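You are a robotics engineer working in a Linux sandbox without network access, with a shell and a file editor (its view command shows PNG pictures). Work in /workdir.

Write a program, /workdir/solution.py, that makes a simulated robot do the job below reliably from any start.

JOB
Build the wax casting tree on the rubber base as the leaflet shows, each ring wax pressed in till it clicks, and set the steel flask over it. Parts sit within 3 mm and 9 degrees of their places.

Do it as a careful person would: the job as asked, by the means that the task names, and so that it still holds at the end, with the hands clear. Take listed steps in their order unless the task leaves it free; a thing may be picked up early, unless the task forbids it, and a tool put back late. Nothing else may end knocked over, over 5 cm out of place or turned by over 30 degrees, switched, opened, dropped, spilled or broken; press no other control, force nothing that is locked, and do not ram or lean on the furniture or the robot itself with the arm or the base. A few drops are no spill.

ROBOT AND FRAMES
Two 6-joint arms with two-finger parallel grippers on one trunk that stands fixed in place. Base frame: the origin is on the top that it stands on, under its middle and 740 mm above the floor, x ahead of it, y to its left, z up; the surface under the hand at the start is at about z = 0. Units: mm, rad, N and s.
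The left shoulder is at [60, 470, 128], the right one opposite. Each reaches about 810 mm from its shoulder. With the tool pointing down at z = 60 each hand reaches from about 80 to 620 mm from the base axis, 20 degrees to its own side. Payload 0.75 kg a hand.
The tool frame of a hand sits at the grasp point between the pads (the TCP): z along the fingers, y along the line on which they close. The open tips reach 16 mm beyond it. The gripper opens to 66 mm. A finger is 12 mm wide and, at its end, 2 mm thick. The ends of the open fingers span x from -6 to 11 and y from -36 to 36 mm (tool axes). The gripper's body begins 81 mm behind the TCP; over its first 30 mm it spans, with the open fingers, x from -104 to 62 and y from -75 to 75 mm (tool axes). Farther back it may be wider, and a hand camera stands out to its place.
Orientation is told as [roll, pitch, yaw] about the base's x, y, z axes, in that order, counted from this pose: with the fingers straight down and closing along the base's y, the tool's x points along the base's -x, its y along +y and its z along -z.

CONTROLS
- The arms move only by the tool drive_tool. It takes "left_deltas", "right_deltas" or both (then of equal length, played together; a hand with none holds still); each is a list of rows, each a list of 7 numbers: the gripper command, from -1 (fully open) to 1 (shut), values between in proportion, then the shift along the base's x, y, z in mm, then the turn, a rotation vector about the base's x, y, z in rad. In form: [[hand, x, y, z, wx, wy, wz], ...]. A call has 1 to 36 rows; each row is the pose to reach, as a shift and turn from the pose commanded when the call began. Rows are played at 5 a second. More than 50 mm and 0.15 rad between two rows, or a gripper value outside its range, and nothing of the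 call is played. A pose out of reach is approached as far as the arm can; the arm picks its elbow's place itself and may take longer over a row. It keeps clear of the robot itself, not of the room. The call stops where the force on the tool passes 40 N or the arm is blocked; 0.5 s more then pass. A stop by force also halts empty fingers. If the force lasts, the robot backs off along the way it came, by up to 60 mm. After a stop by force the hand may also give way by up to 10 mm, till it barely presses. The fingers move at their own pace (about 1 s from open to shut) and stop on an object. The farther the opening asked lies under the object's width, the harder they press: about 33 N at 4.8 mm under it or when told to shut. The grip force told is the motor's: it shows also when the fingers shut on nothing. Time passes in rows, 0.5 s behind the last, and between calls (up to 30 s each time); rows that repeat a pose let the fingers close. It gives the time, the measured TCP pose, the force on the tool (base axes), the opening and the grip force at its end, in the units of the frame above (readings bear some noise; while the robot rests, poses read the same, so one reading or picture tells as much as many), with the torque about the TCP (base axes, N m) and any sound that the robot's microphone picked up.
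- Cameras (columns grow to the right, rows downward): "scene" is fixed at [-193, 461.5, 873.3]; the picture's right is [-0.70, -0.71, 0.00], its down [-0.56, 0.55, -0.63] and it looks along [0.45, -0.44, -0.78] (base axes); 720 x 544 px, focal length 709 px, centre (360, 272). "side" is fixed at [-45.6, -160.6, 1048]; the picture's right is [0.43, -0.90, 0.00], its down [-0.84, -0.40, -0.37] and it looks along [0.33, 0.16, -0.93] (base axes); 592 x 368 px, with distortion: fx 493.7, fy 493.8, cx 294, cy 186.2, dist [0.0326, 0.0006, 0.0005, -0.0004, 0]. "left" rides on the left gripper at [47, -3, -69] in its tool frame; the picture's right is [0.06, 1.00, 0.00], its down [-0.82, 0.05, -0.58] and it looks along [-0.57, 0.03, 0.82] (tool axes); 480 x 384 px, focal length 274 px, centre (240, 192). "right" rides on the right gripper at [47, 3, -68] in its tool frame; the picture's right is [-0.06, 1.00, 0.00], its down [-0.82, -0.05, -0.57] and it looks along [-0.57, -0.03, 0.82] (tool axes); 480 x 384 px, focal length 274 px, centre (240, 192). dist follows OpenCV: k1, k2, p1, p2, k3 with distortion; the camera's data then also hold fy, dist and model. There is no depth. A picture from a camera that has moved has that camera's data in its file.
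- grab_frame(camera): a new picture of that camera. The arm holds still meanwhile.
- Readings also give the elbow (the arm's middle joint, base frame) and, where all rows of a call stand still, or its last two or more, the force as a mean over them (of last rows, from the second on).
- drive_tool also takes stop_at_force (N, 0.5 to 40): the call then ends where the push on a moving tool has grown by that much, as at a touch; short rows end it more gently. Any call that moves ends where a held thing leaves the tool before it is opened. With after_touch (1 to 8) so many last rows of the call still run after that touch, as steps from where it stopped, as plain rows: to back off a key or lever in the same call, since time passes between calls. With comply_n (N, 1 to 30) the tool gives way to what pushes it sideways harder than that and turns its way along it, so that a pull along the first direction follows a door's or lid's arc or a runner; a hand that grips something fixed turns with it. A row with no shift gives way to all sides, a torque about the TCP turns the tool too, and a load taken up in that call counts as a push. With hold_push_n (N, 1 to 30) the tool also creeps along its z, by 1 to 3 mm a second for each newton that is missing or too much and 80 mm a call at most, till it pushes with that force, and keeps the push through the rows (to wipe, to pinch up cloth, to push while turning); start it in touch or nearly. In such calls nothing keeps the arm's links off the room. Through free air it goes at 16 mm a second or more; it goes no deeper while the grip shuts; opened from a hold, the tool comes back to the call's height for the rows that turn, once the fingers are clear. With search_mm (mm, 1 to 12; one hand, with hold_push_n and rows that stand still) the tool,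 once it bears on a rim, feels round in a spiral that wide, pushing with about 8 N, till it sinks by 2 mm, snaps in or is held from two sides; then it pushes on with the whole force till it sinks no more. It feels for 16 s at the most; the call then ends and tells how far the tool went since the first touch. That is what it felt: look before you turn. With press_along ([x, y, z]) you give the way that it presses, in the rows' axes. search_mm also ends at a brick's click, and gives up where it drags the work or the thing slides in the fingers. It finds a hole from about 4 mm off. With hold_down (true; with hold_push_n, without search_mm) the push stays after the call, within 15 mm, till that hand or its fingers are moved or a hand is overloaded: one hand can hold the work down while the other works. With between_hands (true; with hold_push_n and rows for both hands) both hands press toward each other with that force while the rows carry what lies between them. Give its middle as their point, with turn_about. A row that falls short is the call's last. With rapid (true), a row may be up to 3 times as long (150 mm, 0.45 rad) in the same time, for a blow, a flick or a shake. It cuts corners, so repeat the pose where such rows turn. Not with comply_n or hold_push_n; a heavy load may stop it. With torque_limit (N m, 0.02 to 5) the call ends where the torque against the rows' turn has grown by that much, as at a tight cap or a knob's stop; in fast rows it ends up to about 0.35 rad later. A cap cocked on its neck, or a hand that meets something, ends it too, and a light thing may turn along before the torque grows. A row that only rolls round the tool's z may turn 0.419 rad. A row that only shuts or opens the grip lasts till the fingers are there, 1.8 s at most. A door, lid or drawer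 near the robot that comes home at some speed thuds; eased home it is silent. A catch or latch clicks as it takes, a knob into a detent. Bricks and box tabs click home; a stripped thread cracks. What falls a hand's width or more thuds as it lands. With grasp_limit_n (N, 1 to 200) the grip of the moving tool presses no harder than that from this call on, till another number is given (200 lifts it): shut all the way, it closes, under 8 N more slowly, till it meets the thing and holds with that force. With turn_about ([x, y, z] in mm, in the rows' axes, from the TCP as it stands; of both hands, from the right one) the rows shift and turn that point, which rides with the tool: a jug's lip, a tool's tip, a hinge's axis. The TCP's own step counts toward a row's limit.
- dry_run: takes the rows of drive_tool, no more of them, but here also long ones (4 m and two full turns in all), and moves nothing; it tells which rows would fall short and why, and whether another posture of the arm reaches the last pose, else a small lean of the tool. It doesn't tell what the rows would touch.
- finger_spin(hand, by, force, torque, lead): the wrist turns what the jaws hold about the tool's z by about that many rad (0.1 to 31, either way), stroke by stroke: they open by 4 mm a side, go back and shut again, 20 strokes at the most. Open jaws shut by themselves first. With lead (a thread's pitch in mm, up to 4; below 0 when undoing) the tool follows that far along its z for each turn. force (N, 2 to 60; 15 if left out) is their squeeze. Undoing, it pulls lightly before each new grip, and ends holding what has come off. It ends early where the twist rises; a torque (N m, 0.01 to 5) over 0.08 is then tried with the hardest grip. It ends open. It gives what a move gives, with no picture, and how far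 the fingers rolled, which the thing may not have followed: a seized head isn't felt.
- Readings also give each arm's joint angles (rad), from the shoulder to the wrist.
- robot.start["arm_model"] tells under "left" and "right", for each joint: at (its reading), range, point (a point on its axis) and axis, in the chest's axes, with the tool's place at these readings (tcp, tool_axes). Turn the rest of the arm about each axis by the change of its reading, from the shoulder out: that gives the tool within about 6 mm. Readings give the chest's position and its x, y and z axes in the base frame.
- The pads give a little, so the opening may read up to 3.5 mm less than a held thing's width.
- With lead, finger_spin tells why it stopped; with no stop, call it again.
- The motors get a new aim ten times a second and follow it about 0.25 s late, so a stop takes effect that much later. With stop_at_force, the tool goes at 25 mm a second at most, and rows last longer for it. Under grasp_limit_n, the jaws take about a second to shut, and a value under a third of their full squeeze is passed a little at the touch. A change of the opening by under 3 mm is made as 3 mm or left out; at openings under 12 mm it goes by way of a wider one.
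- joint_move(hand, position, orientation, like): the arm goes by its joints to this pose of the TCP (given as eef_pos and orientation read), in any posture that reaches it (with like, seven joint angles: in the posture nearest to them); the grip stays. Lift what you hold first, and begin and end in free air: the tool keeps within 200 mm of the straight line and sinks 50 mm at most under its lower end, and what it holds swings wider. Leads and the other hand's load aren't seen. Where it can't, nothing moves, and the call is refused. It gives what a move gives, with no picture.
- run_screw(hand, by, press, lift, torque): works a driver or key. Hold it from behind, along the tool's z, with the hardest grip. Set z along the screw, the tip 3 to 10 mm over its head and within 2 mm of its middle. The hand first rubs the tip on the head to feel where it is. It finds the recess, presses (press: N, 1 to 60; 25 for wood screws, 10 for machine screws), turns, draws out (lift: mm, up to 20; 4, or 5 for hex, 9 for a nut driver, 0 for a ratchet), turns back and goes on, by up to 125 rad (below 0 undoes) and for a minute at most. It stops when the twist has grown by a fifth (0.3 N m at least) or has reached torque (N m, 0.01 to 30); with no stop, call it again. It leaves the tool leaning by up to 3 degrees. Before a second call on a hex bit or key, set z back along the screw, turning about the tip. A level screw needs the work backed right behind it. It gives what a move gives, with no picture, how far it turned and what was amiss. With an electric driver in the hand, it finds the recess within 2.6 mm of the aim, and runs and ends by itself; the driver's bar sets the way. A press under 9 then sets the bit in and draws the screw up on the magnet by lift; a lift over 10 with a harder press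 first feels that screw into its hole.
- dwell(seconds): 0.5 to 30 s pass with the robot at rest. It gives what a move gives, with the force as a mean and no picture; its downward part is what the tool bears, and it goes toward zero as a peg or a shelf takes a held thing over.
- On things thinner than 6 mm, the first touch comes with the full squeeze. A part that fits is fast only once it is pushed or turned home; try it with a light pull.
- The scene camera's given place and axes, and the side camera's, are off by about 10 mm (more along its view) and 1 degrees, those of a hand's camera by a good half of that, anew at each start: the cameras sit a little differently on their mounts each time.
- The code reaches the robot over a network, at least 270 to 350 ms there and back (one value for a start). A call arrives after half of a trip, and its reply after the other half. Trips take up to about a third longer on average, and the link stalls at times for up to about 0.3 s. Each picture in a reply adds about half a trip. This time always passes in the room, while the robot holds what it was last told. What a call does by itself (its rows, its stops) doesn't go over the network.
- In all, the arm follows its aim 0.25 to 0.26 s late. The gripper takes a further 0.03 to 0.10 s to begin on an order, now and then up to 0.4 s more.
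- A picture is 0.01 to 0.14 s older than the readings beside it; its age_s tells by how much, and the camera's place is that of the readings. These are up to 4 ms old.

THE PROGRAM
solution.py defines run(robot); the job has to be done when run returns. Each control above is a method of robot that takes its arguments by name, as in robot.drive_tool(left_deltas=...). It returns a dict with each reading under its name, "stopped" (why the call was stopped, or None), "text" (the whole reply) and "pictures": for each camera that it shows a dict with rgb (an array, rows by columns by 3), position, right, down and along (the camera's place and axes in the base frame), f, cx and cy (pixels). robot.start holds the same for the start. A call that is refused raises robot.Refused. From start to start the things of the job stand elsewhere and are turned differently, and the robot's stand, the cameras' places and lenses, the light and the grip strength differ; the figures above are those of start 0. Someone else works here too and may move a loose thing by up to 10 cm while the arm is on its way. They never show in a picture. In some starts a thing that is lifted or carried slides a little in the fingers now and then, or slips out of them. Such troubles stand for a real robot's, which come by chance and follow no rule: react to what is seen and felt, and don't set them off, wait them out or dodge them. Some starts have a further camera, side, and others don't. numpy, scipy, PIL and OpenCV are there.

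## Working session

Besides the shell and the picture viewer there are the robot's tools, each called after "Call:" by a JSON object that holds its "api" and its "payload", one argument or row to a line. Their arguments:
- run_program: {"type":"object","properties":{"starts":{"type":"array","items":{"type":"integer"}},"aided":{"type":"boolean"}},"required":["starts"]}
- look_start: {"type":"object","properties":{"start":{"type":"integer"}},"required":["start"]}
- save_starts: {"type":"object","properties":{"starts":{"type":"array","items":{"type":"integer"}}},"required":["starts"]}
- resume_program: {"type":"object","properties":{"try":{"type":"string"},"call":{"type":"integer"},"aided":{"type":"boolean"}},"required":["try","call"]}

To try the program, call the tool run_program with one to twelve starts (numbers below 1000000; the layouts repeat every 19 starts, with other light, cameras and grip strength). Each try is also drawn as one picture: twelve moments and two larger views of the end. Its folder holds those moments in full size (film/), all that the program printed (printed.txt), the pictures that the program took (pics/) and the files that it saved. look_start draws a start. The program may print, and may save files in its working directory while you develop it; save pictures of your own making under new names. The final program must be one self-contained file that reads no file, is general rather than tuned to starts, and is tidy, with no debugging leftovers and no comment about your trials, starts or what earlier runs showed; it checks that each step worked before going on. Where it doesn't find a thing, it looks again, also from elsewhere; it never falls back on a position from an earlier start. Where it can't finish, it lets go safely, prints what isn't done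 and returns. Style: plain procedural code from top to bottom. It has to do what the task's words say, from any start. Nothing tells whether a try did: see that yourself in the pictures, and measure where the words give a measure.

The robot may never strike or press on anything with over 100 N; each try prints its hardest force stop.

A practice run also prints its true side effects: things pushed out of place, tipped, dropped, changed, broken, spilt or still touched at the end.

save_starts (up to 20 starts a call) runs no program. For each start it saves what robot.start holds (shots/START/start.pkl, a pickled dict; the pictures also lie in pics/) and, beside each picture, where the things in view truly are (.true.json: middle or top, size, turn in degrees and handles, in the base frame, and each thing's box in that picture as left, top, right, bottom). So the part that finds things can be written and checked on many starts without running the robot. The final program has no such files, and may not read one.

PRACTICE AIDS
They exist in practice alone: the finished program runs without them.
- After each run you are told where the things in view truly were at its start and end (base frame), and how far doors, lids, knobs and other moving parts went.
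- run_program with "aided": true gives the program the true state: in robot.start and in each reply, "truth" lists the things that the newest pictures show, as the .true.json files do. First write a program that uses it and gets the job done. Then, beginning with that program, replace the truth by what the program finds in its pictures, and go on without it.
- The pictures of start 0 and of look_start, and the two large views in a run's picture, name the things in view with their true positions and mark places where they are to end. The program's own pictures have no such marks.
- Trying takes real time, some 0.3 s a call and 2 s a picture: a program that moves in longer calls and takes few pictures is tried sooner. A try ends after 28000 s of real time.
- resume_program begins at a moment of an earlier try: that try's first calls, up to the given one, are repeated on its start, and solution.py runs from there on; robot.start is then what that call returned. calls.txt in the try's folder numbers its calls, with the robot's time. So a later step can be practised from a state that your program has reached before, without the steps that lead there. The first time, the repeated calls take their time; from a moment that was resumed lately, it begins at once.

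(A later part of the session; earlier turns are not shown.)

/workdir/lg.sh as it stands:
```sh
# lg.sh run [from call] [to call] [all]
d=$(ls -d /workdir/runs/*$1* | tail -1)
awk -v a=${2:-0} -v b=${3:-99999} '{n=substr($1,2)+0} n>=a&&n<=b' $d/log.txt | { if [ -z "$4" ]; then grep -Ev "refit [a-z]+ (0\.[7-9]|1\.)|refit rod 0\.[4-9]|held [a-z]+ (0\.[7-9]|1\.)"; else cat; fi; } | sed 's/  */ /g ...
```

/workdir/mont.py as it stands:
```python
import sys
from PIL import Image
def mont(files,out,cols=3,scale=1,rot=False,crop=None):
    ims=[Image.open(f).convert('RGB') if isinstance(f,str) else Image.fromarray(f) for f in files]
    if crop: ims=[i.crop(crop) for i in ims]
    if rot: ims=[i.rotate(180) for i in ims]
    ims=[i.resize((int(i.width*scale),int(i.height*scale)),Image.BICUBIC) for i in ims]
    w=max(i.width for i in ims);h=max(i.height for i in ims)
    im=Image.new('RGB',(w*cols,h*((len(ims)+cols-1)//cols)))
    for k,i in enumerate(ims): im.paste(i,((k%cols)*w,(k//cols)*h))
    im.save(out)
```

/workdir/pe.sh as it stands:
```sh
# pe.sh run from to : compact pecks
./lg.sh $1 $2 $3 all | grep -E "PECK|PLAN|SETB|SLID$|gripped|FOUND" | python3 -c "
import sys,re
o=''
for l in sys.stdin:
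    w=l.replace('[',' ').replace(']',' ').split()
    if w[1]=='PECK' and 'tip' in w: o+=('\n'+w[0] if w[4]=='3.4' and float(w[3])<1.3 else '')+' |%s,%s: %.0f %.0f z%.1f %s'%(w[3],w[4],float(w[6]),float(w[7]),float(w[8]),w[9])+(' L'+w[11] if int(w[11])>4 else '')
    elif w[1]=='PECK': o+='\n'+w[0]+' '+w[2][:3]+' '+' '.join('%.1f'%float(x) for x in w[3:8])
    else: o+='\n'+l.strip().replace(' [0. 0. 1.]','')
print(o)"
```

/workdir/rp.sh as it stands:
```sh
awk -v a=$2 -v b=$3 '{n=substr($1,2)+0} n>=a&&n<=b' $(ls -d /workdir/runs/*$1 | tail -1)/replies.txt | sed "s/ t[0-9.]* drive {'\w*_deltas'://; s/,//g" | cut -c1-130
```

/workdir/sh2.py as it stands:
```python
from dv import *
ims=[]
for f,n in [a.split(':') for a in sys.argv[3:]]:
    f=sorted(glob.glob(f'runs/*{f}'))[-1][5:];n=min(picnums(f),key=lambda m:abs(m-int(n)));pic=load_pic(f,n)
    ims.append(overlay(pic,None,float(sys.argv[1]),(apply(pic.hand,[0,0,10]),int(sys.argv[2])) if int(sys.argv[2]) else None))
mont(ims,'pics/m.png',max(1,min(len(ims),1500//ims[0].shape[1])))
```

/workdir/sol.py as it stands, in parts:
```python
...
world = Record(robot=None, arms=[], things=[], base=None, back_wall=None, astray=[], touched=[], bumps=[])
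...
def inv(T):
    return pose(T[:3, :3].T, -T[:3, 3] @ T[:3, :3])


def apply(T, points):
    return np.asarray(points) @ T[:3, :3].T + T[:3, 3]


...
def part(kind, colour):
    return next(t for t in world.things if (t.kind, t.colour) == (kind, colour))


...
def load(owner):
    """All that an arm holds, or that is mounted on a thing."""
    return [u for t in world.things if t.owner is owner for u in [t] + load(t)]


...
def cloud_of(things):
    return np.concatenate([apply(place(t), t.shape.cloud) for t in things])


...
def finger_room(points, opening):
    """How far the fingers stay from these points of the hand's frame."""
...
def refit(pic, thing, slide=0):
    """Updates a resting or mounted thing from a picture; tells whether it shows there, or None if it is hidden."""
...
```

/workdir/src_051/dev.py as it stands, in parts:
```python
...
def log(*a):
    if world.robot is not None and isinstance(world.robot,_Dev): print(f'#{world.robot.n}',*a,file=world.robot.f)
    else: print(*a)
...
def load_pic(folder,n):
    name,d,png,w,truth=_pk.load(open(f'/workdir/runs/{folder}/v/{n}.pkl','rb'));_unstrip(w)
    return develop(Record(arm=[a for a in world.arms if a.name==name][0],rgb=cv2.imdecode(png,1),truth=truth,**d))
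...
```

Call:
{"api": "run_program", "payload": {
  "starts": [160,166,168,169,170,172,173,174,175,176]
}}

```text
start 160: the program ran to its end; ended at 1627 s after 788 calls; force stops 0; side effects: none; picture: runs/051_start160/film.png
truly, at the start (base frame, mm): rubber sprue base middle [144.0, -42.0, 11.0], turned 70.0 degrees; red sprue rod middle [260.0, 120.0, 42.0], turned -90.0 degrees; orange wax runner middle [118.0, 102.0, 6.0], turned 103.0 degrees; red wax spacer middle [237.0, -233.0, 17.0], turned 73.0 degrees; yellow wax runner middle [458.0, 329.0, 6.0], turned 65.0 degrees; steel casting flask middle [284.0, -135.0, 60.0], turned -71.0 degrees; blue ring wax middle [170.0, 310.0, 25.0], turned 0.0 degrees; blue ring wax middle [170.0, 270.0, 25.0], turned 0.0 degrees; blue ring wax middle [170.0, 230.0, 25.0], turned 0.0 degrees; blue ring wax middle [170.0, 190.0, 25.0], turned 0.0 degrees; green ring wax middle [43.0, -216.0, 4.0], turned -161.0 degrees; green ring wax middle [264.0, -6.0, 4.0], turned 29.0 degrees; green ring wax middle [228.0, 73.0, 4.0], turned 108.0 degrees; green ring wax middle [244.0, -341.0, 4.0], turned 14.0 degrees; purple ring wax middle [278.0, 160.0, 5.0], turned 102.0 degrees; casting leaflet middle [481.0, -91.0, 133.0], turned -90.0 degrees
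truly, at the end (base frame, mm): rubber sprue base middle [144.0, -43.0, 11.0], turned 70.0 degrees; red sprue rod middle [144.0, -43.0, 44.0], turned -108.0 degrees; orange wax runner middle [144.0, -43.0, 28.0], turned 70.0 degrees; red wax spacer middle [144.0, -43.0, 51.0], turned 68.0 degrees; steel casting flask middle [144.0, -42.0, 66.0], turned -151.0 degrees; blue ring wax middle [153.0, -17.0, 43.0], turned 160.0 degrees; blue ring wax middle [170.0, -52.0, 43.0], turned -21.0 degrees; blue ring wax middle [118.0, -33.0, 43.0], turned -20.0 degrees; blue ring wax middle [135.0, -69.0, 43.0], turned -20.0 degrees; green ring wax middle [118.0, -34.0, 89.0], turned -18.0 degrees; green ring wax middle [170.0, -52.0, 89.0], turned -17.0 degrees; green ring wax middle [135.0, -69.0, 89.0], turned -18.0 degrees; green ring wax middle [153.0, -17.0, 89.0], turned -20.0 degrees; purple ring wax middle [144.0, -43.0, 93.0], turned 158.0 degrees; casting leaflet middle [481.0, -91.0, 133.0], turned -90.0 degrees
The tree stands in its flask.

start 166: the program ran to its end; ended at 1966 s after 890 calls; force stops 0; side effects: none; picture: runs/051_start166/film.png
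truly, at the start (base frame, mm): rubber sprue base middle [339.0, -172.0, 11.0], turned -32.0 degrees; red sprue rod middle [360.0, 120.0, 42.0], turned -90.0 degrees; orange wax runner middle [416.0, 253.0, 6.0], turned 62.0 degrees; red wax spacer middle [199.0, -89.0, 17.0], turned -25.0 degrees; yellow wax runner middle [305.0, 451.0, 6.0], turned 140.0 degrees; steel casting flask middle [408.0, -383.0, 60.0], turned -165.0 degrees; blue ring wax middle [270.0, 310.0, 25.0], turned 0.0 degrees; blue ring wax middle [270.0, 270.0, 25.0], turned 0.0 degrees; blue ring wax middle [270.0, 230.0, 25.0], turned 0.0 degrees; blue ring wax middle [270.0, 190.0, 25.0], turned 0.0 degrees; green ring wax middle [183.0, -367.0, 4.0], turned -101.0 degrees; green ring wax middle [91.0, -21.0, 4.0], turned -172.0 degrees; green ring wax middle [274.0, -27.0, 4.0], turned 114.0 degrees; green ring wax middle [168.0, -261.0, 4.0], turned 111.0 degrees; purple ring wax middle [438.0, 70.0, 5.0], turned 133.0 degrees; casting leaflet middle [601.0, 21.0, 133.0], turned -94.0 degrees
truly, at the end (base frame, mm): rubber sprue base middle [341.0, -170.0, 11.0], turned -32.0 degrees; red wax spacer middle [341.0, -170.0, 51.0], turned -88.0 degrees; yellow wax runner middle [342.0, -170.0, 74.0], turned 60.0 degrees; steel casting flask middle [341.0, -169.0, 66.0], turned -140.0 degrees; blue ring wax middle [356.0, -146.0, 43.0], turned 57.0 degrees; green ring wax middle [318.0, -156.0, 89.0], turned 61.0 degrees; green ring wax middle [355.0, -146.0, 89.0], turned 64.0 degrees; green ring wax middle [328.0, -193.0, 89.0], turned 60.0 degrees; green ring wax middle [365.0, -183.0, 89.0], turned 62.0 degrees; purple ring wax middle [341.0, -170.0, 93.0], turned -121.0 degrees
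The tree stands in its flask.

start 168: the program ran to its end; ended at 1678 s after 798 calls; force stops 0; side effects: none; picture: runs/051_start168/film.png
truly, at the start (base frame, mm): rubber sprue base middle [385.0, -159.0, 11.0], turned -10.0 degrees; red sprue rod middle [360.0, 120.0, 42.0], turned -90.0 degrees; orange wax runner middle [104.0, 284.0, 6.0], turned 112.0 degrees; red wax spacer middle [152.0, 0.0, 17.0], turned -1.0 degrees; yellow wax runner middle [420.0, 301.0, 6.0], turned -158.0 degrees; steel casting flask middle [387.0, -401.0, 60.0], turned -75.0 degrees; blue ring wax middle [270.0, 310.0, 25.0], turned 0.0 degrees; blue ring wax middle [270.0, 270.0, 25.0], turned 0.0 degrees; blue ring wax middle [270.0, 230.0, 25.0], turned 0.0 degrees; blue ring wax middle [270.0, 190.0, 25.0], turned 0.0 degrees; green ring wax middle [416.0, 50.0, 4.0], turned -59.0 degrees; green ring wax middle [295.0, -59.0, 4.0], turned 45.0 degrees; green ring wax middle [182.0, -359.0, 4.0], turned -126.0 degrees; green ring wax middle [363.0, -301.0, 4.0], turned 111.0 degrees; purple ring wax middle [236.0, 107.0, 5.0], turned 130.0 degrees; casting leaflet middle [590.0, -50.0, 133.0], turned -89.0 degrees
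truly, at the end (base frame, mm): rubber sprue base middle [386.0, -158.0, 11.0], turned -10.0 degrees; red sprue rod middle [386.0, -157.0, 44.0], turned 171.0 degrees; orange wax runner middle [386.0, -157.0, 28.0], turned -9.0 degrees; red wax spacer middle [386.0, -157.0, 51.0], turned 71.0 degrees; yellow wax runner middle [386.0, -157.0, 74.0], turned -99.0 degrees; steel casting flask middle [386.0, -157.0, 66.0], turned -54.0 degrees; blue ring wax middle [359.0, -153.0, 43.0], turned 80.0 degrees; blue ring wax middle [382.0, -184.0, 43.0], turned 79.0 degrees; blue ring wax middle [391.0, -130.0, 43.0], turned 80.0 degrees; blue ring wax middle [413.0, -162.0, 43.0], turned -99.0 degrees; green ring wax middle [413.0, -161.0, 89.0], turned 81.0 degrees; green ring wax middle [382.0, -184.0, 89.0], turned 78.0 degrees; green ring wax middle [359.0, -153.0, 89.0], turned 79.0 degrees; green ring wax middle [391.0, -130.0, 89.0], turned 78.0 degrees; purple ring wax middle [386.0, -157.0, 93.0], turned 80.0 degrees
The tree stands in its flask.

start 169: the program ran to its end; ended at 1566 s after 738 calls; force stops 0; side effects: none; picture: runs/051_start169/film.png
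truly, at the start (base frame, mm): rubber sprue base middle [66.0, -144.0, 11.0], turned -153.0 degrees; red sprue rod middle [360.0, 120.0, 42.0], turned -90.0 degrees; orange wax runner middle [157.0, 329.0, 6.0], turned -10.0 degrees; red wax spacer middle [363.0, 19.0, 17.0], turned 176.0 degrees; yellow wax runner middle [301.0, 426.0, 6.0], turned 112.0 degrees; steel casting flask middle [388.0, -256.0, 60.0], turned 39.0 degrees; blue ring wax middle [270.0, 310.0, 25.0], turned 0.0 degrees; blue ring wax middle [270.0, 270.0, 25.0], turned 0.0 degrees; blue ring wax middle [270.0, 230.0, 25.0], turned 0.0 degrees; blue ring wax middle [270.0, 190.0, 25.0], turned 0.0 degrees; green ring wax middle [300.0, 7.0, 4.0], turned 155.0 degrees; green ring wax middle [300.0, 91.0, 4.0], turned 134.0 degrees; green ring wax middle [208.0, -242.0, 4.0], turned -90.0 degrees; green ring wax middle [431.0, -105.0, 4.0], turned 148.0 degrees; purple ring wax middle [341.0, -358.0, 5.0], turned -89.0 degrees; casting leaflet middle [614.0, -46.0, 133.0], turned -90.0 degrees
truly, at the end (base frame, mm): rubber sprue base middle [66.0, -143.0, 11.0], turned -153.0 degrees; red sprue rod middle [66.0, -142.0, 44.0], turned -153.0 degrees; orange wax runner middle [66.0, -142.0, 28.0], turned 117.0 degrees; red wax spacer middle [66.0, -142.0, 51.0], turned 11.0 degrees; yellow wax runner middle [66.0, -142.0, 74.0], turned -153.0 degrees; steel casting flask middle [65.0, -143.0, 66.0], turned 97.0 degrees; blue ring wax middle [78.0, -167.0, 43.0], turned -63.0 degrees; blue ring wax middle [53.0, -118.0, 43.0], turned -62.0 degrees; green ring wax middle [53.0, -117.0, 89.0], turned 116.0 degrees; green ring wax middle [78.0, -166.0, 89.0], turned 115.0 degrees; green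 ring wax middle [90.0, -129.0, 89.0], turned 119.0 degrees; green ring wax middle [41.0, -154.0, 89.0], turned 116.0 degrees; purple ring wax middle [66.0, -142.0, 93.0], turned 118.0 degrees
Setback: the red rod does not show where it was.
The tree stands in its flask.

start 170: the program ran to its end; ended at 1421 s after 599 calls; force stops 0; side effects: none; picture: runs/051_start170/film.png
truly, at the start (base frame, mm): rubber sprue base middle [21.0, -134.0, 11.0], turned -29.0 degrees; red sprue rod middle [310.0, 120.0, 42.0], turned -90.0 degrees; orange wax runner middle [160.0, -54.0, 6.0], turned 166.0 degrees; red wax spacer middle [382.0, 15.0, 17.0], turned -76.0 degrees; yellow wax runner middle [136.0, 149.0, 6.0], turned -147.0 degrees; steel casting flask middle [349.0, -103.0, 60.0], turned -60.0 degrees; blue ring wax middle [220.0, 310.0, 25.0], turned 0.0 degrees; blue ring wax middle [220.0, 270.0, 25.0], turned 0.0 degrees; blue ring wax middle [220.0, 230.0, 25.0], turned 0.0 degrees; blue ring wax middle [220.0, 190.0, 25.0], turned 0.0 degrees; green ring wax middle [313.0, 28.0, 4.0], turned 56.0 degrees; green ring wax middle [130.0, -201.0, 4.0], turned -21.0 degrees; green ring wax middle [339.0, -279.0, 4.0], turned 157.0 degrees; green ring wax middle [301.0, -378.0, 4.0], turned -123.0 degrees; purple ring wax middle [187.0, -369.0, 5.0], turned -53.0 degrees; casting leaflet middle [536.0, 1.0, 133.0], turned -89.0 degrees
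truly, at the end (base frame, mm): rubber sprue base middle [17.0, -134.0, 11.0], turned -30.0 degrees; red sprue rod middle [18.0, -134.0, 44.0], turned 150.0 degrees; orange wax runner middle [18.0, -134.0, 28.0], turned -120.0 degrees; red wax spacer middle [18.0, -134.0, 51.0], turned -83.0 degrees; yellow wax runner middle [18.0, -134.0, 74.0], turned -29.0 degrees; steel casting flask middle [349.0, -103.0, 60.0], turned -60.0 degrees; blue ring wax middle [41.0, -147.0, 43.0], turned 58.0 degrees; blue ring wax middle [4.0, -157.0, 43.0], turned 59.0 degrees; blue ring wax middle [-6.0, -120.0, 43.0], turned -120.0 degrees; blue ring wax middle [31.0, -110.0, 43.0], turned 62.0 degrees; green ring wax middle [313.0, 28.0, 4.0], turned 56.0 degrees; green ring wax middle [130.0, -201.0, 4.0], turned -21.0 degrees; green ring wax middle [339.0, -279.0, 4.0], turned 157.0 degrees; green ring wax middle [-41.0, -62.0, 12.0], turned 88.0 degrees; purple ring wax middle [187.0, -369.0, 5.0], turned -53.0 degrees
Setback: the blue ring does not show where it was.
Setback: the green ring does not show where it was.
Setback: the fingers did not close on the green ring.
Setback: the right arm did not get there: out of reach.
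Setback: the right arm did not get there: out of reach.
Setback: the right arm did not get there: out of reach.
Setback: the right arm did not get there: out of reach.
Setback: the right arm did not get there: out of reach.
Setback: the right arm did not get there: out of reach.
Setback: the right arm did not get there: out of reach.
Setback: the right arm did not get there: out of reach.
Setback: the right arm did not get there: out of reach.
Setback: the right arm did not get there: out of reach.
Not done; still to be seated: 1 steel flask, 4 green ring, 1 purple ring.

start 172: the program ran to its end; ended at 1483 s after 723 calls; force stops 0; side effects: none; picture: runs/051_start172/film.png
truly, at the start (base frame, mm): rubber sprue base middle [285.0, 15.0, 11.0], turned -95.0 degrees; red sprue rod middle [360.0, 120.0, 42.0], turned -90.0 degrees; orange wax runner middle [260.0, 408.0, 6.0], turned 14.0 degrees; red wax spacer middle [183.0, 42.0, 17.0], turned -92.0 degrees; yellow wax runner middle [598.0, 228.0, 6.0], turned 128.0 degrees; steel casting flask middle [117.0, -216.0, 60.0], turned 131.0 degrees; blue ring wax middle [270.0, 310.0, 25.0], turned 0.0 degrees; blue ring wax middle [270.0, 270.0, 25.0], turned 0.0 degrees; blue ring wax middle [270.0, 230.0, 25.0], turned 0.0 degrees; blue ring wax middle [270.0, 190.0, 25.0], turned 0.0 degrees; green ring wax middle [406.0, 12.0, 4.0], turned 106.0 degrees; green ring wax middle [408.0, -117.0, 4.0], turned 166.0 degrees; green ring wax middle [365.0, -229.0, 4.0], turned 179.0 degrees; purple ring wax middle [255.0, 106.0, 5.0], turned 88.0 degrees; casting leaflet middle [564.0, -54.0, 133.0], turned -86.0 degrees
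truly, at the end (base frame, mm): rubber sprue base middle [285.0, 14.0, 11.0], turned -95.0 degrees; red sprue rod middle [285.0, 14.0, 44.0], turned -96.0 degrees; orange wax runner middle [285.0, 14.0, 28.0], turned 84.0 degrees; red wax spacer middle [285.0, 14.0, 51.0], turned -176.0 degrees; yellow wax runner middle [285.0, 14.0, 74.0], turned 84.0 degrees; steel casting flask middle [285.0, 14.0, 66.0], turned 6.0 degrees; blue ring wax middle [313.0, 11.0, 43.0], turned -95.0 degrees; blue ring wax middle [258.0, 17.0, 43.0], turned 84.0 degrees; blue ring wax middle [282.0, -13.0, 43.0], turned 83.0 degrees; blue ring wax middle [288.0, 42.0, 43.0], turned -97.0 degrees; green ring wax middle [258.0, 17.0, 89.0], turned 84.0 degrees; green ring wax middle [288.0, 42.0, 89.0], turned 85.0 degrees; green ring wax middle [282.0, -13.0, 89.0], turned 86.0 degrees; green ring wax middle [312.0, 11.0, 89.0], turned 85.0 degrees; purple ring wax middle [285.0, 14.0, 93.0], turned -98.0 degrees
Setback: the green ring does not show where it was.
The tree stands in its flask.

start 173: the program ran to its end; ended at 1603 s after 779 calls; force stops 0; side effects: none; picture: runs/051_start173/film.png
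truly, at the start (base frame, mm): rubber sprue base middle [139.0, 230.0, 11.0], turned -101.0 degrees; red sprue rod middle [360.0, 120.0, 42.0], turned -90.0 degrees; orange wax runner middle [340.0, 267.0, 6.0], turned 170.0 degrees; red wax spacer middle [250.0, -32.0, 17.0], turned 50.0 degrees; yellow wax runner middle [206.0, 423.0, 6.0], turned -91.0 degrees; steel casting flask middle [336.0, -221.0, 60.0], turned 132.0 degrees; blue ring wax middle [270.0, 310.0, 25.0], turned 0.0 degrees; blue ring wax middle [270.0, 270.0, 25.0], turned 0.0 degrees; blue ring wax middle [270.0, 230.0, 25.0], turned 0.0 degrees; blue ring wax middle [270.0, 190.0, 25.0], turned 0.0 degrees; green ring wax middle [387.0, -6.0, 4.0], turned 82.0 degrees; green ring wax middle [97.0, -303.0, 4.0], turned -49.0 degrees; green ring wax middle [471.0, -28.0, 4.0], turned -91.0 degrees; green ring wax middle [310.0, -57.0, 4.0], turned 121.0 degrees; purple ring wax middle [426.0, -95.0, 5.0], turned 55.0 degrees; casting leaflet middle [615.0, -68.0, 133.0], turned -92.0 degrees
truly, at the end (base frame, mm): rubber sprue base middle [138.0, 230.0, 11.0], turned -101.0 degrees; red sprue rod middle [138.0, 230.0, 44.0], turned 79.0 degrees; orange wax runner middle [138.0, 230.0, 28.0], turned -101.0 degrees; red wax spacer middle [138.0, 230.0, 51.0], turned -105.0 degrees; yellow wax runner middle [138.0, 230.0, 74.0], turned 169.0 degrees; steel casting flask middle [138.0, 230.0, 66.0], turned -58.0 degrees; blue ring wax middle [165.0, 225.0, 43.0], turned -99.0 degrees; blue ring wax middle [133.0, 203.0, 43.0], turned 79.0 degrees; blue ring wax middle [143.0, 257.0, 43.0], turned 82.0 degrees; blue ring wax middle [111.0, 235.0, 43.0], turned 79.0 degrees; green ring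 wax middle [143.0, 257.0, 89.0], turned -104.0 degrees; green ring wax middle [165.0, 225.0, 89.0], turned -100.0 degrees; green ring wax middle [111.0, 235.0, 91.0], turned 21.0 degrees; green ring wax middle [133.0, 203.0, 89.0], turned -101.0 degrees; purple ring wax middle [138.0, 230.0, 93.0], turned 78.0 degrees
Setback: the orange runner does not show where it was.
Setback: a green ring does not show in its seat.
Setback: a green ring does not show in its seat.
The tree stands in its flask.

start 174: the program ran to its end; ended at 1415 s after 724 calls; force stops 0; side effects: none; picture: runs/051_start174/film.png
truly, at the start (base frame, mm): rubber sprue base middle [146.0, -80.0, 11.0], turned -63.0 degrees; red sprue rod middle [260.0, 120.0, 42.0], turned -90.0 degrees; orange wax runner middle [342.0, 50.0, 6.0], turned -161.0 degrees; red wax spacer middle [323.0, -212.0, 17.0], turned -67.0 degrees; yellow wax runner middle [422.0, 361.0, 6.0], turned -139.0 degrees; steel casting flask middle [300.0, -59.0, 60.0], turned -95.0 degrees; blue ring wax middle [170.0, 310.0, 25.0], turned 0.0 degrees; blue ring wax middle [170.0, 270.0, 25.0], turned 0.0 degrees; blue ring wax middle [170.0, 230.0, 25.0], turned 0.0 degrees; blue ring wax middle [170.0, 190.0, 25.0], turned 0.0 degrees; green ring wax middle [241.0, -253.0, 4.0], turned -43.0 degrees; green ring wax middle [-16.0, -95.0, 4.0], turned -108.0 degrees; green ring wax middle [279.0, -200.0, 4.0], turned -153.0 degrees; green ring wax middle [-38.0, -303.0, 4.0], turned 38.0 degrees; purple ring wax middle [141.0, 62.0, 5.0], turned 35.0 degrees; casting leaflet middle [507.0, -49.0, 133.0], turned -93.0 degrees
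truly, at the end (base frame, mm): rubber sprue base middle [146.0, -80.0, 11.0], turned -63.0 degrees; red sprue rod middle [146.0, -80.0, 44.0], turned 117.0 degrees; orange wax runner middle [146.0, -80.0, 28.0], turned -153.0 degrees; red wax spacer middle [147.0, -80.0, 51.0], turned -155.0 degrees; yellow wax runner middle [147.0, -80.0, 74.0], turned -63.0 degrees; steel casting flask middle [146.0, -79.0, 66.0], turned -100.0 degrees; blue ring wax middle [122.0, -92.0, 43.0], turned 116.0 degrees; blue ring wax middle [134.0, -56.0, 43.0], turned 116.0 degrees; blue ring wax middle [159.0, -105.0, 43.0], turned -64.0 degrees; blue ring wax middle [171.0, -68.0, 43.0], turned -65.0 degrees; green ring wax middle [159.0, -104.0, 89.0], turned 117.0 degrees; green ring wax middle [122.0, -92.0, 89.0], turned 116.0 degrees; green ring wax middle [171.0, -67.0, 89.0], turned 116.0 degrees; green ring wax middle [134.0, -55.0, 89.0], turned 118.0 degrees; purple ring wax middle [147.0, -80.0, 93.0], turned -66.0 degrees
The tree stands in its flask.

start 175: the program ran to its end; ended at 1306 s after 630 calls; force stops 0; side effects: none; picture: runs/051_start175/film.png
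truly, at the start (base frame, mm): rubber sprue base middle [305.0, 3.0, 11.0], turned 104.0 degrees; red sprue rod middle [360.0, 120.0, 42.0], turned -90.0 degrees; orange wax runner middle [360.0, 272.0, 6.0], turned -79.0 degrees; red wax spacer middle [230.0, -137.0, 17.0], turned -157.0 degrees; yellow wax runner middle [196.0, 182.0, 6.0], turned -18.0 degrees; steel casting flask middle [337.0, -243.0, 60.0], turned -87.0 degrees; blue ring wax middle [270.0, 310.0, 25.0], turned 0.0 degrees; blue ring wax middle [270.0, 270.0, 25.0], turned 0.0 degrees; blue ring wax middle [270.0, 230.0, 25.0], turned 0.0 degrees; blue ring wax middle [270.0, 190.0, 25.0], turned 0.0 degrees; green ring wax middle [414.0, -19.0, 4.0], turned 144.0 degrees; green ring wax middle [136.0, 22.0, 4.0], turned 150.0 degrees; green ring wax middle [161.0, -168.0, 4.0], turned -169.0 degrees; green ring wax middle [341.0, -378.0, 4.0], turned -9.0 degrees; purple ring wax middle [423.0, -185.0, 5.0], turned 5.0 degrees; casting leaflet middle [584.0, 66.0, 133.0], turned -88.0 degrees
truly, at the end (base frame, mm): rubber sprue base middle [306.0, 2.0, 11.0], turned 104.0 degrees; red sprue rod middle [306.0, 1.0, 44.0], turned -74.0 degrees; orange wax runner middle [306.0, 2.0, 28.0], turned -164.0 degrees; red wax spacer middle [306.0, 2.0, 51.0], turned -31.0 degrees; yellow wax runner middle [307.0, 1.0, 74.0], turned -164.0 degrees; steel casting flask middle [306.0, 2.0, 66.0], turned -44.0 degrees; blue ring wax middle [332.0, 9.0, 43.0], turned -73.0 degrees; blue ring wax middle [280.0, -6.0, 43.0], turned 105.0 degrees; blue ring wax middle [314.0, -25.0, 43.0], turned 105.0 degrees; blue ring wax middle [298.0, 28.0, 43.0], turned -76.0 degrees; green ring wax middle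 [280.0, -7.0, 89.0], turned 109.0 degrees; green ring wax middle [299.0, 27.0, 89.0], turned 105.0 degrees; green ring wax middle [314.0, -25.0, 89.0], turned 105.0 degrees; green ring wax middle [333.0, 9.0, 89.0], turned 107.0 degrees; purple ring wax middle [306.0, 1.0, 93.0], turned -74.0 degrees
The tree stands in its flask.

start 176: the program ran to its end; ended at 1687 s after 859 calls; force stops 0; side effects: none; picture: runs/051_start176/film.png
truly, at the start (base frame, mm): rubber sprue base middle [332.0, 8.0, 11.0], turned -40.0 degrees; red sprue rod middle [360.0, 120.0, 42.0], turned -90.0 degrees; orange wax runner middle [386.0, 211.0, 6.0], turned -75.0 degrees; red wax spacer middle [148.0, 9.0, 17.0], turned 3.0 degrees; yellow wax runner middle [430.0, 431.0, 6.0], turned -60.0 degrees; steel casting flask middle [341.0, -218.0, 60.0], turned 92.0 degrees; blue ring wax middle [270.0, 310.0, 25.0], turned 0.0 degrees; blue ring wax middle [270.0, 270.0, 25.0], turned 0.0 degrees; blue ring wax middle [270.0, 230.0, 25.0], turned 0.0 degrees; blue ring wax middle [270.0, 190.0, 25.0], turned 0.0 degrees; green ring wax middle [350.0, -387.0, 4.0], turned 22.0 degrees; green ring wax middle [458.0, -106.0, 4.0], turned 68.0 degrees; green ring wax middle [467.0, -221.0, 4.0], turned 59.0 degrees; green ring wax middle [527.0, -267.0, 4.0], turned 118.0 degrees; casting leaflet middle [604.0, 32.0, 133.0], turned -92.0 degrees
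truly, at the end (base frame, mm): rubber sprue base middle [333.0, 6.0, 11.0], turned -41.0 degrees; red sprue rod middle [333.0, 6.0, 44.0], turned -41.0 degrees; orange wax runner middle [333.0, 6.0, 28.0], turned -131.0 degrees; red wax spacer middle [333.0, 7.0, 51.0], turned 59.0 degrees; yellow wax runner middle [333.0, 6.0, 74.0], turned -132.0 degrees; steel casting flask middle [334.0, 6.0, 66.0], turned 81.0 degrees; blue ring wax middle [312.0, 24.0, 43.0], turned 48.0 degrees; blue ring wax middle [354.0, -12.0, 43.0], turned -134.0 degrees; blue ring wax middle [315.0, -14.0, 43.0], turned -132.0 degrees; blue ring wax middle [351.0, 27.0, 43.0], turned -128.0 degrees; green ring wax middle [312.0, 25.0, 89.0], turned -136.0 degrees; green ring wax middle [353.0, -12.0, 89.0], turned -134.0 degrees; green ring wax middle [351.0, 27.0, 89.0], turned -130.0 degrees; green ring wax middle [315.0, -14.0, 89.0], turned -131.0 degrees; purple ring wax middle [333.0, 6.0, 93.0], turned -127.0 degrees
Setback: a green ring did not click.
The tree stands in its flask.
```

```bash
cd /workdir; grep -E "SETBACK|FOUND|PLAN|DRAWN" runs/051_start173/log.txt | tail -16 | cut -c1-120; grep -E "heard" runs/051_start173/replies.txt | cut -c1-160; echo; grep -E "SETBACK|FOUND" runs/051_start170/log.txt | head -8| cut -c1-120; ./rp.sh 051_start170 575 599
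```

```text
#208 PLAN blue left 10 None [165.39 226.17  48.27] 21.3 [ 0.    0.25 -0.97] [0. 0. 1.]
#348 PLAN spacer left 8 None [138.14 231.32  34.13] 17.8 [ 0.21 -0.12 -0.97] [0. 0. 1.]
#377 PLAN runner left 12 None [138.47 231.32  68.06] 23.4 [-0.34  0.34 -0.88] [0. 0. 1.]
#401 PLAN green left 19 None [112.16 236.75  94.52] 21.3 [-0.   -0.71 -0.71] [0. 0. 1.]
#425 PLAN green right 21 lying [220.    0.    4.5] 21.3 [-0. -1. -0.] [0. 0. 1.]
#446 PLAN green left 17 None [144.08 258.37  93.96] 21.3 [-0.   -0.81 -0.58] [0. 0. 1.]
#477 PLAN green right 21 lying [160.   20.    4.5] 21.3 [ 0. -1.  0.] [0. 0. 1.]
#497 PLAN green left 17 None [134.19 203.77  93.72] 21.3 [-0.   -0.81 -0.58] [0. 0. 1.]
#525 PLAN green right 25 lying [200.  -40.    4.5] 21.3 [-0.   -0.95  0.32] [0. 0. 1.]
#547 PLAN green left 17 None [166.24 225.68  94.35] 21.3 [-0.   -0.81 -0.58] [0. 0. 1.]
#618 PLAN purple right 24 None [138.77 231.02  95.47] 21.3 [-0.   -0.81 -0.58] [0. 0. 1.]
#692 SETBACK a green ring does not show in its seat 
#703 SETBACK a green ring does not show in its seat 
#717 FOUND green None True [111.95 236.27  94.43] [-0.   -0.01  1.  ]
#723 PLAN flask right 7 upright [140. -40.   0.] 2.7 [-0.  0. -1.] [0. 0. 1.]
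#744 PLAN flask left 4 None [137.41 230.93   6.2 ] 2.7 [-0.  0. -1.] [0. 0. 1.]
#311 t610.1 drive {'left_deltas': 3} [142.0, 230.9, 74.9] F[-1.2, 3.5, 27.5] o53.9 g0.8 {'heard': 'snap, snap'}
#345 t673.3 drive {'left_deltas': 3} [136.6, 226.5, 75.4] F[-2.0, 3.7, 22.5] o53.1 g0.1 {'heard': 'snap, snap'}
#582 t1151.7 drive {'left_deltas': 3} [142.6, 229.5, 122.5] F[-0.2, -1.3, 22.7] o53.3 g0.3 {'heard': 'snap, snap'}
#615 t1204.6 drive {'left_deltas': 3} [137.2, 225.9, 121.9] F[1.3, -0.9, 17.6] o53.3 g0.3 {'heard': 'snap, snap'}
#650 t1268.1 drive {'right_deltas': 2} [141.7, 214.0, 98.1] F[1.0, 2.9, -1.0] o26.2 g0.1 {'heard': 'pop'}
#682 t1336.2 drive {'left_deltas': 5} [140.3, 226.5, 128.1] F[0.4, -1.6, 15.0] o3.1 g0.1 {'heard': 'snap'}

#280 SETBACK the blue ring does not show where it was 
#296 FOUND blue None False [ 26.72 -97.65  12.78] [-0.03  0.76 -0.64]
#545 SETBACK the green ring does not show where it was 
#572 FOUND green None False [-34.81 -59.62   6.13] [-0.93 -0.01  0.38]
#588 SETBACK the fingers did not close on the green ring 
#590 SETBACK the right arm did not get there: out of reach 
#591 SETBACK the right arm did not get there: out of reach 
#592 SETBACK the right arm did not get there: out of reach 
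#576 6} [-42.9 -82.6 40.0] F[2.9 -8.0 1.9] o19.4 g0.1 
#578 6} [-37.6 -73.6 24.1] F[3.8 -7.4 1.8] o19.4 g0.1 
#580 3} [-36.2 -72.1 20.3] F[3.2 -7.8 3.1] o19.4 g0.0 
#581 2 'grasp_limit_n': 7} [-36.6 -71.5 20.2] F[3.7 -6.5 0.7] o9.2 g14.3 
#582 3} [-36.6 -70.5 20.9] F[-2.3 4.9 -4.0] o9.2 g14.1 
#583 2 'grasp_limit_n': 7} [-36.7 -70.5 21.1] F[-3.3 5.4 -5.8] o9.2 g14.3 
#584 3} [-36.6 -70.0 21.7] F[0.2 1.2 -5.1] o9.2 g13.8 
#585 2 'grasp_limit_n': 7} [-36.7 -69.8 22.0] F[0.6 2.2 -5.2] o9.2 g13.7 
#586 3} [-36.6 -69.4 22.5] F[-1.7 5.6 -6.0] o9.2 g14.2 
#587 2 'grasp_limit_n': 7} [-36.7 -69.3 22.7] F[-1.6 4.4 -4.6] o9.2 g14.6 
#588 3} [-36.9 -68.6 25.2] F[-2.8 5.6 -5.8] o9.2 g14.5 
#589 2} [-37.0 -68.9 25.0] F[0.5 -2.3 0.9] o21.2 g0.2 
#590 7} [-37.0 -67.0 26.0] F[-0.4 2.8 -0.6] o21.2 g0.1 {'right hand out of reach approached as far as the arm can': "row 1 (row 1:
#591 7} [-37.0 -66.9 26.0] F[-1.8 4.6 -0.5] o21.2 g0.1 {'right hand out of reach approached as far as the arm can': "row 1 (row 1:
#592 8} [-37.1 -67.0 26.0] F[-2.5 5.0 -1.3] o21.2 g0.1 {'right hand out of reach approached as far as the arm can': "row 1 (row 1:
#593 8} [-37.1 -67.0 26.1] F[-2.3 3.3 -1.7] o21.2 g0.0 {'right hand out of reach approached as far as the arm can': "row 1 (row 1:
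#594 8} [-37.1 -67.1 26.1] F[-2.3 3.5 -0.7] o21.2 g0.0 {'right hand out of reach approached as far as the arm can': "row 1 (row 1:
#595 7} [-37.1 -67.1 26.1] F[-2.4 3.0 -1.8] o21.2 g0.2 {'right hand out of reach approached as far as the arm can': "row 1 (row 1:
#596 7} [-37.1 -67.1 26.1] F[-1.9 3.3 -2.0] o21.2 g0.2 {'right hand out of reach approached as far as the arm can': "row 1 (row 1:
#597 7} [-37.1 -67.1 26.1] F[-2.1 3.1 -2.8] o21.2 g0.0 {'right hand out of reach approached as far as the arm can': "row 1 (row 1:
#598 7} [-37.1 -67.2 26.2] F[-1.8 2.3 -1.2] o21.2 g0.1 {'right hand out of reach approached as far as the arm can': "row 1 (row 1:
#599 8} [-37.1 -67.2 26.2] F[-1.1 2.5 -1.8] o21.2 g0.1 {'right hand out of reach approached as far as the arm can': "row 1 (row 1:
```

```bash
cd /workdir && grep "^#590" runs/051_start170/replies.txt | cut -c1-900; ./pe.sh 051_start170 250 281;  ./pe.sh 051_start170 490 588; ./lg.sh 051_start173 630 723 | grep -v "PRESS\|EASE" | cut -c1-110 | head -70; ./py sh2.py 1.7 110 051_start173:640 051_start173:649 051_start173:652 051_start173:656 051_start173:692 051_start173:703 051_start173:713 051_start173:723
```

```text
#590 t1411.8 drive {'right_deltas': 7} [-37.0, -67.0, 26.0] F[-0.4, 2.8, -0.6] o21.2 g0.1 {'right hand out of reach, approached as far as the arm can': "row 1 (row 1: the arm would meet the robot's body; short by 6.0 mm and 0.0 rad)"}

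#255 |0.3,3.4: -0 -0 z-2.3 t0 |0.3,5.4: 1 0 z-6.4 t-0
#280 SETBACK the blue ring does not show where it was

#501 gripped runner 22.6 33.1 [-1.09 1.17 -1.16 0.02 0.04 0.14]
#513 run -0.6 0.0 -8.1 -0.1 0.2
#517 PLAN green right 18 None [0.86 -119.44 92.07] 21.3 [-0. -0.81 -0.58]
#530 gripped green 21.2 5.7 [0.11 -2.3 2.86 0.42 0.3 0.37]
#540 |0.3,3.4: 0 0 z-3.9 t1 |0.3,4.8: -0 -0 z-4.3 t1
#545 SETBACK the green ring does not show where it was
#572 FOUND green None False [-34.81 -59.62 6.13] [-0.93 -0.01 0.38]
#572 PLAN green right 122 None False 7.2 [0.58 0.25 -0.77] [-0.3 -0.52 0.8 ]
#588 gripped green 9.2 14.5 [-5.53 0.1 2.76 -0.16 -1. -1.23]
#588 SETBACK the fingers did not close on the green ring
#632 gripped purple 21.1 6.5 [-0.06 -1.24 -0.76 0.27 -0.06 -0.09]
#635 slid? 0.93 0.030 > 0.93 0.028 0.4
#635 CHECKPOINT picked real 1579s sim 1239s
#635 SEAT 15 -0.04
#639 PEEK [0. 3. 0.]
#649 PECK purple [-0.75 1.2 -5.57 -0.37 -0.3 -0.17] [-0.9 -8.5 3.4]
#652 CHECKPOINT mounted real 1631s sim 1271s
#656 ASKEW? purple [1.37 1.7 0.13 -0.88 0.46 93.7 ] 93.70312541823068
#665 gripped purple 13.3 6.4 [0.68 -0.36 -0.19 -0.24 -0.19 0.2 ]
#667 STRAIGHTEN [-0.55 -2.95 -0. 0. -0. -96.16]
#669 STRAIGHTEN [-0.94 3.41 -0. 0. -0. -0.6 ]
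#671 STRAIGHTEN [-0.98 -0.28 0. 0. -0. 0.14]
#677 refit purple 0.66 128 [-0.29 0.63 0.06 -0.15 0.14 -0.82] [0.06 -0.15 0.14 -0.82]
#677 refit purple 0.60 132 [-0.02 -0.03 -0.02 -0.01 0.05 -0.19] [0.04 -0.16 0.18 -0.19]
#677 ASKEW? purple [0.2 0.15 0.04 0.13 0.51 -1.15] -1.154193387816747
#685 ASKEW? purple [-0.33 -0.09 -0.02 -0.31 -0.04 -1.25] -1.254903568650396
#688 refit runner 0.58 54 [-0.37 -0.39 -0.22 -0.11 0.54 0.97] [-0. -0.01 0.22 0.97]
#688 refit blue 0.30 42 [-0.47 0.28 0.16 -0.05 -0.59 -0.34] [0.02 0.01 0.12 -0.33]
#688 refit blue 0.56 38 [0.65 -0.5 0.1 -0.39 -0.3 -0.91] [0. 0.19 0.58 -0.9 ]
#688 refit spacer 0.00 7 [-0.24 -0.05 -0.04 0.25 -3.72 -0.03] [-0. 0.74 -2.38 0. ]
#688 refit green 0.20 157 [-0.09 -3. 0.07 -0.32 -2.64 -0.64] [-0.05 0.24 0.35 -0.63]
#690 refit blue 0.58 18 [0.09 -0.57 -0.02 0.03 0.25 -0.35] [-0.01 0.01 0.07 -0.35]
#690 refit green 0.20 314 [1.48 0.76 0.86 -1.96 -1.69 0.38] [0.73 -1.44 1.31 0.33]
#692 refit blue 0.63 13 [-0.37 0.24 0.2 0.39 0.88 -0.28] [-0.03 -0.01 -0.03 -0.28]
#692 refit green 0.47 129 [0.42 -1.7 0.43 -0.06 -2.59 -0.27] [0.29 0.48 0.41 -0.33]
#692 SETBACK a green ring does not show in its seat 
#692 CHECKPOINT setback real 1738s sim 1364s
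#694 refit blue 0.00 0 [0. 0. 0. 0. 0. -0.] [-0.03 0.01 0.25 -0. ]
#694 refit blue 0.00 0 [0. 0. 0. 0. -0. -0.] [-0.23 -0.39 -0.91 0. ]
#694 refit green 0.39 135 [0.05 -1.03 0.23 -0.94 -3.43 2.24] [0.1 -0.45 -0.43 2.23]
#697 refit green 0.41 156 [0.47 -0.23 0.43 -0.41 -3.04 4.79] [0.31 0. -0.03 4.81]
#699 refit blue 0.47 25 [0.36 -0.04 0.13 -1.08 -0.56 -0.55] [-0.02 0.09 0.1 -0.54]
#699 refit green 0.37 151 [0.31 -0.2 0.35 -0.56 -3.05 -0.14] [0.24 -0.02 -0.06 -0.09]
#701 refit blue 0.64 9 [-0.86 0.26 -0.01 0.04 0.29 -0.29] [0.02 0.01 0.1 -0.29]
#701 refit green 0.42 142 [0.61 -1.6 0.38 -0.13 -2.31 -0.45] [0.24 0.42 0.69 -0.51]
#703 refit blue 0.62 33 [0.26 0.14 0.17 -0.11 -0.94 0.68] [-0.02 -0.04 -0.23 0.67]
#703 refit green 0.46 167 [-0.09 -0.73 0.31 -0.18 -2.85 -0.34] [0.2 0.35 0.15 -0.35]
#703 SETBACK a green ring does not show in its seat 
#703 CHECKPOINT setback real 1775s sim 1400s
#706 refit blue 0.00 0 [0. 0. 0. -0. 0. -0.] [0.14 0.22 0.73 -0.01]
#706 refit blue 0.00 0 [0. 0. 0. 0. 0. -0.] [-0.29 0.3 1.8 -0.02]
#706 refit spacer 0.67 7 [-0.12 0.17 0.04 1.1 -1.01 -0.01] [-0. 1.04 -0.5 0. ]
#706 refit green 0.32 200 [-0.6 1.44 0.72 -0.19 -3.02 -0.24] [0.6 0.34 -0.03 -0.22]
#709 refit blue 0.59 166 [5.72 -0.53 1.56 -0.15 -1.32 -0.49] [1.36 -0.08 -0.61 -0.5 ]
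#709 refit blue 0.64 164 [2.3 -1.37 0.75 0.18 1.34 1.44] [0.53 0.6 1.55 1.51]
#709 refit blue 0.36 12 [-0.33 -0.24 -0.23 -0.21 -0.7 -0.18] [-0.07 0.01 0.03 -0.16]
#709 refit spacer 0.65 67 [-0.09 0.27 0.03 0.11 -0.59 -0. ] [-0.01 0.05 -0.08 0. ]
#709 refit green 0.24 259 [1.8 -0.36 0.69 -1.1 -2.51 1.04] [0.56 -0.6 0.49 1.02]
#711 refit blue 0.07 15 [-0.08 0.09 -0.13 -0.22 -0.72 -0.06] [0. -0. 0.01 -0.06]
#713 refit runner 0.62 24 [0.83 0.04 -0.18 0.49 0.29 -0.02] [-0. -0.01 0.03 -0.02]
#713 refit blue 0.00 0 [0. 0. 0. 0. 0. -0.] [-0.19 0.52 0.37 0. ]
#713 refit blue 0.00 0 [0. 0. 0. 0. -0. -0.] [-0.16 -0.25 -0.52 0. ]
#715 refit spacer 0.00 13 [0.04 0.15 0. -0.24 0.07 0. ] [0. -0. 0. 0.]
#717 make_out green [111.73 236.42 96.88] 0.86 [0.87 0.86 0.85 0.85 0.76 0.72 0.61 0.59] [111.95 236.27 94.43]
#717 FOUND green None True [111.95 236.27 94.43] [-0. -0.01 1. ]
#719 refit blue 0.45 23 [0.45 0.15 0.18 -1.06 -0.8 -0.24] [0.01 0.04 -0.04 -0.23]
#721 refit blue 0.41 12 [-0.84 -0.09 -0.07 0.1 0.69 -0.24] [0.01 0.01 0.08 -0.24]
#723 refit blue 0.62 35 [0.23 0.06 0.2 -0.18 -0.77 0.71] [-0.01 -0.04 -0.25 0.7 ]
#723 ASKEW? green [0.32 0.21 -0.23 0.39 1.55 -3.2 ] -3.3318446115719733
#723 ASKEW? green [-0.14 0.06 -0.27 0.42 1.45 0.13] -0.0007126331600402715
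#723 ASKEW? green [0.07 0.36 0.99 -0.74 1.58 -57.03] -57.169017570602556
#723 ASKEW? green [-0.24 0.51 -0.75 -0.18 1.02 0.45] 0.3091078561551073
#723 PLAN flask right 7 upright [140. -40. 0.] 2.7 [-0. 0. -1.] [0. 0. 1.]
```

View /workdir/pics/m.png

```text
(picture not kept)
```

```bash
cd /workdir && grep -l "pop" runs/0[45]*/replies.txt | while read f; do echo $f $(grep "pop" $f | cut -c1-110 | head -2); done; cat > t64.py <<'EOF'
from dv import *
import dv
dv.log=lambda *a:0
for f in sorted(glob.glob('runs/05[01]_*/log.txt')):
    run=f.split('/')[1]
    ns=[int(l.split()[0][1:]) for l in open(f) if 'PECK purple' in l]
    if not ns: continue
    pic=load_pic(run,ns[-1]);arm=pic.arm;ring=load(arm)[0]
    G=[t for t in world.things if t.kind=='green']
    a=[finger_room(apply(inv(arm.T),cloud_of([g])),arm.opening+5) for g in G]
    for t in [part('runner','yellow')]+G: refit(pic,t)
    b=[finger_room(apply(inv(arm.T),cloud_of([g])),arm.opening+5) for g in G]
    print(run[9:],'lean %.2f'%np.arccos(-arm.T[2,2]),np.sort(a)[:2].round(1),np.sort(b)[:2].round(1),ring.T[:3,3].round(1))
EOF
./py t64.py; ./rp.sh 051_start170 538 545; ./lg.sh 051_start170 260 280 | cut -c1-100;  ./py sh2.py 1.7 110 051_start170:536 051_start170:540 051_start170:542 051_start170:545 051_start170:260 051_start170:271 051_start170:277 051_start170:280
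```

```text
runs/043_start46/replies.txt #1113 t1993.1 drive {'right_deltas': 2} [136.2, -57.7, 102.8] F[-0.5, 2.8, 0.1] o31.1 g0.1 {'heard': 'pop, thu
runs/051_start173/replies.txt #650 t1268.1 drive {'right_deltas': 2} [141.7, 214.0, 98.1] F[1.0, 2.9, -1.0] o26.2 g0.1 {'heard': 'pop'}
150 lean 0.97 [-1.1  3. ] [-2.  2.] [ 2.8 -0.  -2.3]
151 lean 0.80 [-2.8  4.7] [-1.7  3.1] [ 2.7 -0.  -2.1]
152 lean 0.97 [0.5 2.8] [0.2 2.4] [ 1.5 -0.2 -0.7]
153 lean 0.95 [0.9 1.1] [0.1 1.4] [ 3.5  0.1 -2.4]
154 lean 0.96 [1.5 1.8] [0.8 1.2] [ 3.3 -0.1 -1.6]
155 lean 0.96 [0.6 1.3] [-0.1  0.3] [ 2.5 -0.1 -1.5]
156 lean 0.66 [1.1 1.1] [0.6 1.5] [ 2.5 -0.1 -1.9]
157 lean 0.95 [1.1 2.7] [0.5 0.6] [ 2.9  0.1 -1.8]
158 lean 0.95 [1.3 1.9] [0.1 1.1] [ 4.2  0.  -1.8]
159 lean 0.95 [1.2 1.5] [-1.5  0.2] [ 2.9  0.1 -1.8]
160 lean 0.96 [1.9 3.5] [2.5 3. ] [4.3 0.  1.2]
166 lean 0.96 [1.5 1.9] [0.5 1.3] [ 3.4 -0.  -1.9]
168 lean 0.95 [1.  3.1] [0.4 1. ] [ 3.1 -0.1 -3.6]
169 lean 0.99 [-0.4  1.5] [-1.5  0.6] [ 3.1  0.2 -3.2]
172 lean 0.96 [2.2 2.6] [2.  2.2] [ 3.7 -0.  -0.8]
173 lean 0.97 [0.1 2.4] [0.5 4. ] [ 2.7 -0.1 -3.4]
174 lean 0.96 [2.3 2.6] [1.2 2.1] [ 3.7 -0.1 -0. ]
175 lean 0.79 [-0.1  3. ] [-1.   2.8] [ 3.2  0.  -2.4]
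176 lean 0.95 [1.6 3.1] [0.9 2.3] [ 5.6  0.3 -2. ]
#538 4} [8.5 -130.8 107.2] F[2.2 1.2 4.1] o20.7 g11.9 
#539 5} [8.7 -130.7 100.6] F[1.2 1.4 4.8] o20.7 g11.8 
#541 3} [8.6 -130.7 100.0] F[0.4 -1.4 3.5] o20.7 g11.7 
#543 2} [8.4 -131.2 97.4] F[-1.7 -2.4 1.5] o30.8 g0.1 {'heard': 'thud'}
#544 10} [8.6 -131.9 128.4] F[-0.9 0.1 -6.8] o30.8 g0.2 
#260 CHECKPOINT mounted real 939s sim 596s
#264 ASKEW? blue [1.06 -1.06 -0.61 1.7 1.23 -0.24] -2.7139520590245856
#264 ASKEW? blue [-0.57 0.47 0.7 1.36 0.37 2.16] -0.3025570088831038
#268 PRESS [0. 0. 0. 0. 0. 0.] [-0.1 -1.7 13.9] None
#269 PRESS [0.1 0. -0.1 0. -0. -0. ] [0.79 -2.86 14.35] None
#270 PRESS [0.11 0.23 -0.19 0.1 -0.05 0. ] [0.34 -4.29 16.84] None
#271 PRESS [0.13 0.22 -0.3 0.05 -0.15 -0.11] [-0.1 -0.75 19.06] None
#272 PRESS [0.2 0.21 -0.29 0.03 0.05 -0.11] [-0.53 -0.07 22.58] None
#273 PRESS [0.3 -0.24 -1.42 -0.18 0.02 -0.06] [-0.31 -2.53 25.41] snap, snap
#276 ASKEW? blue [0.62 -0.21 -0.09 0.51 0.05 0.28] -1.6448379617863613
#279 refit blue 0.15 134 [-0.17 -0.26 0. 2.86 -1.09 56.91] [0.02 1.75 -0.54 56.94]
#280 refit blue 0.13 131 [-0.26 -0.1 0.02 2.58 -0.66 56.95] [0.04 1.46 -0.11 56.97]
#280 SETBACK the blue ring does not show where it was 
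#280 CHECKPOINT setback real 993s sim 637s
```

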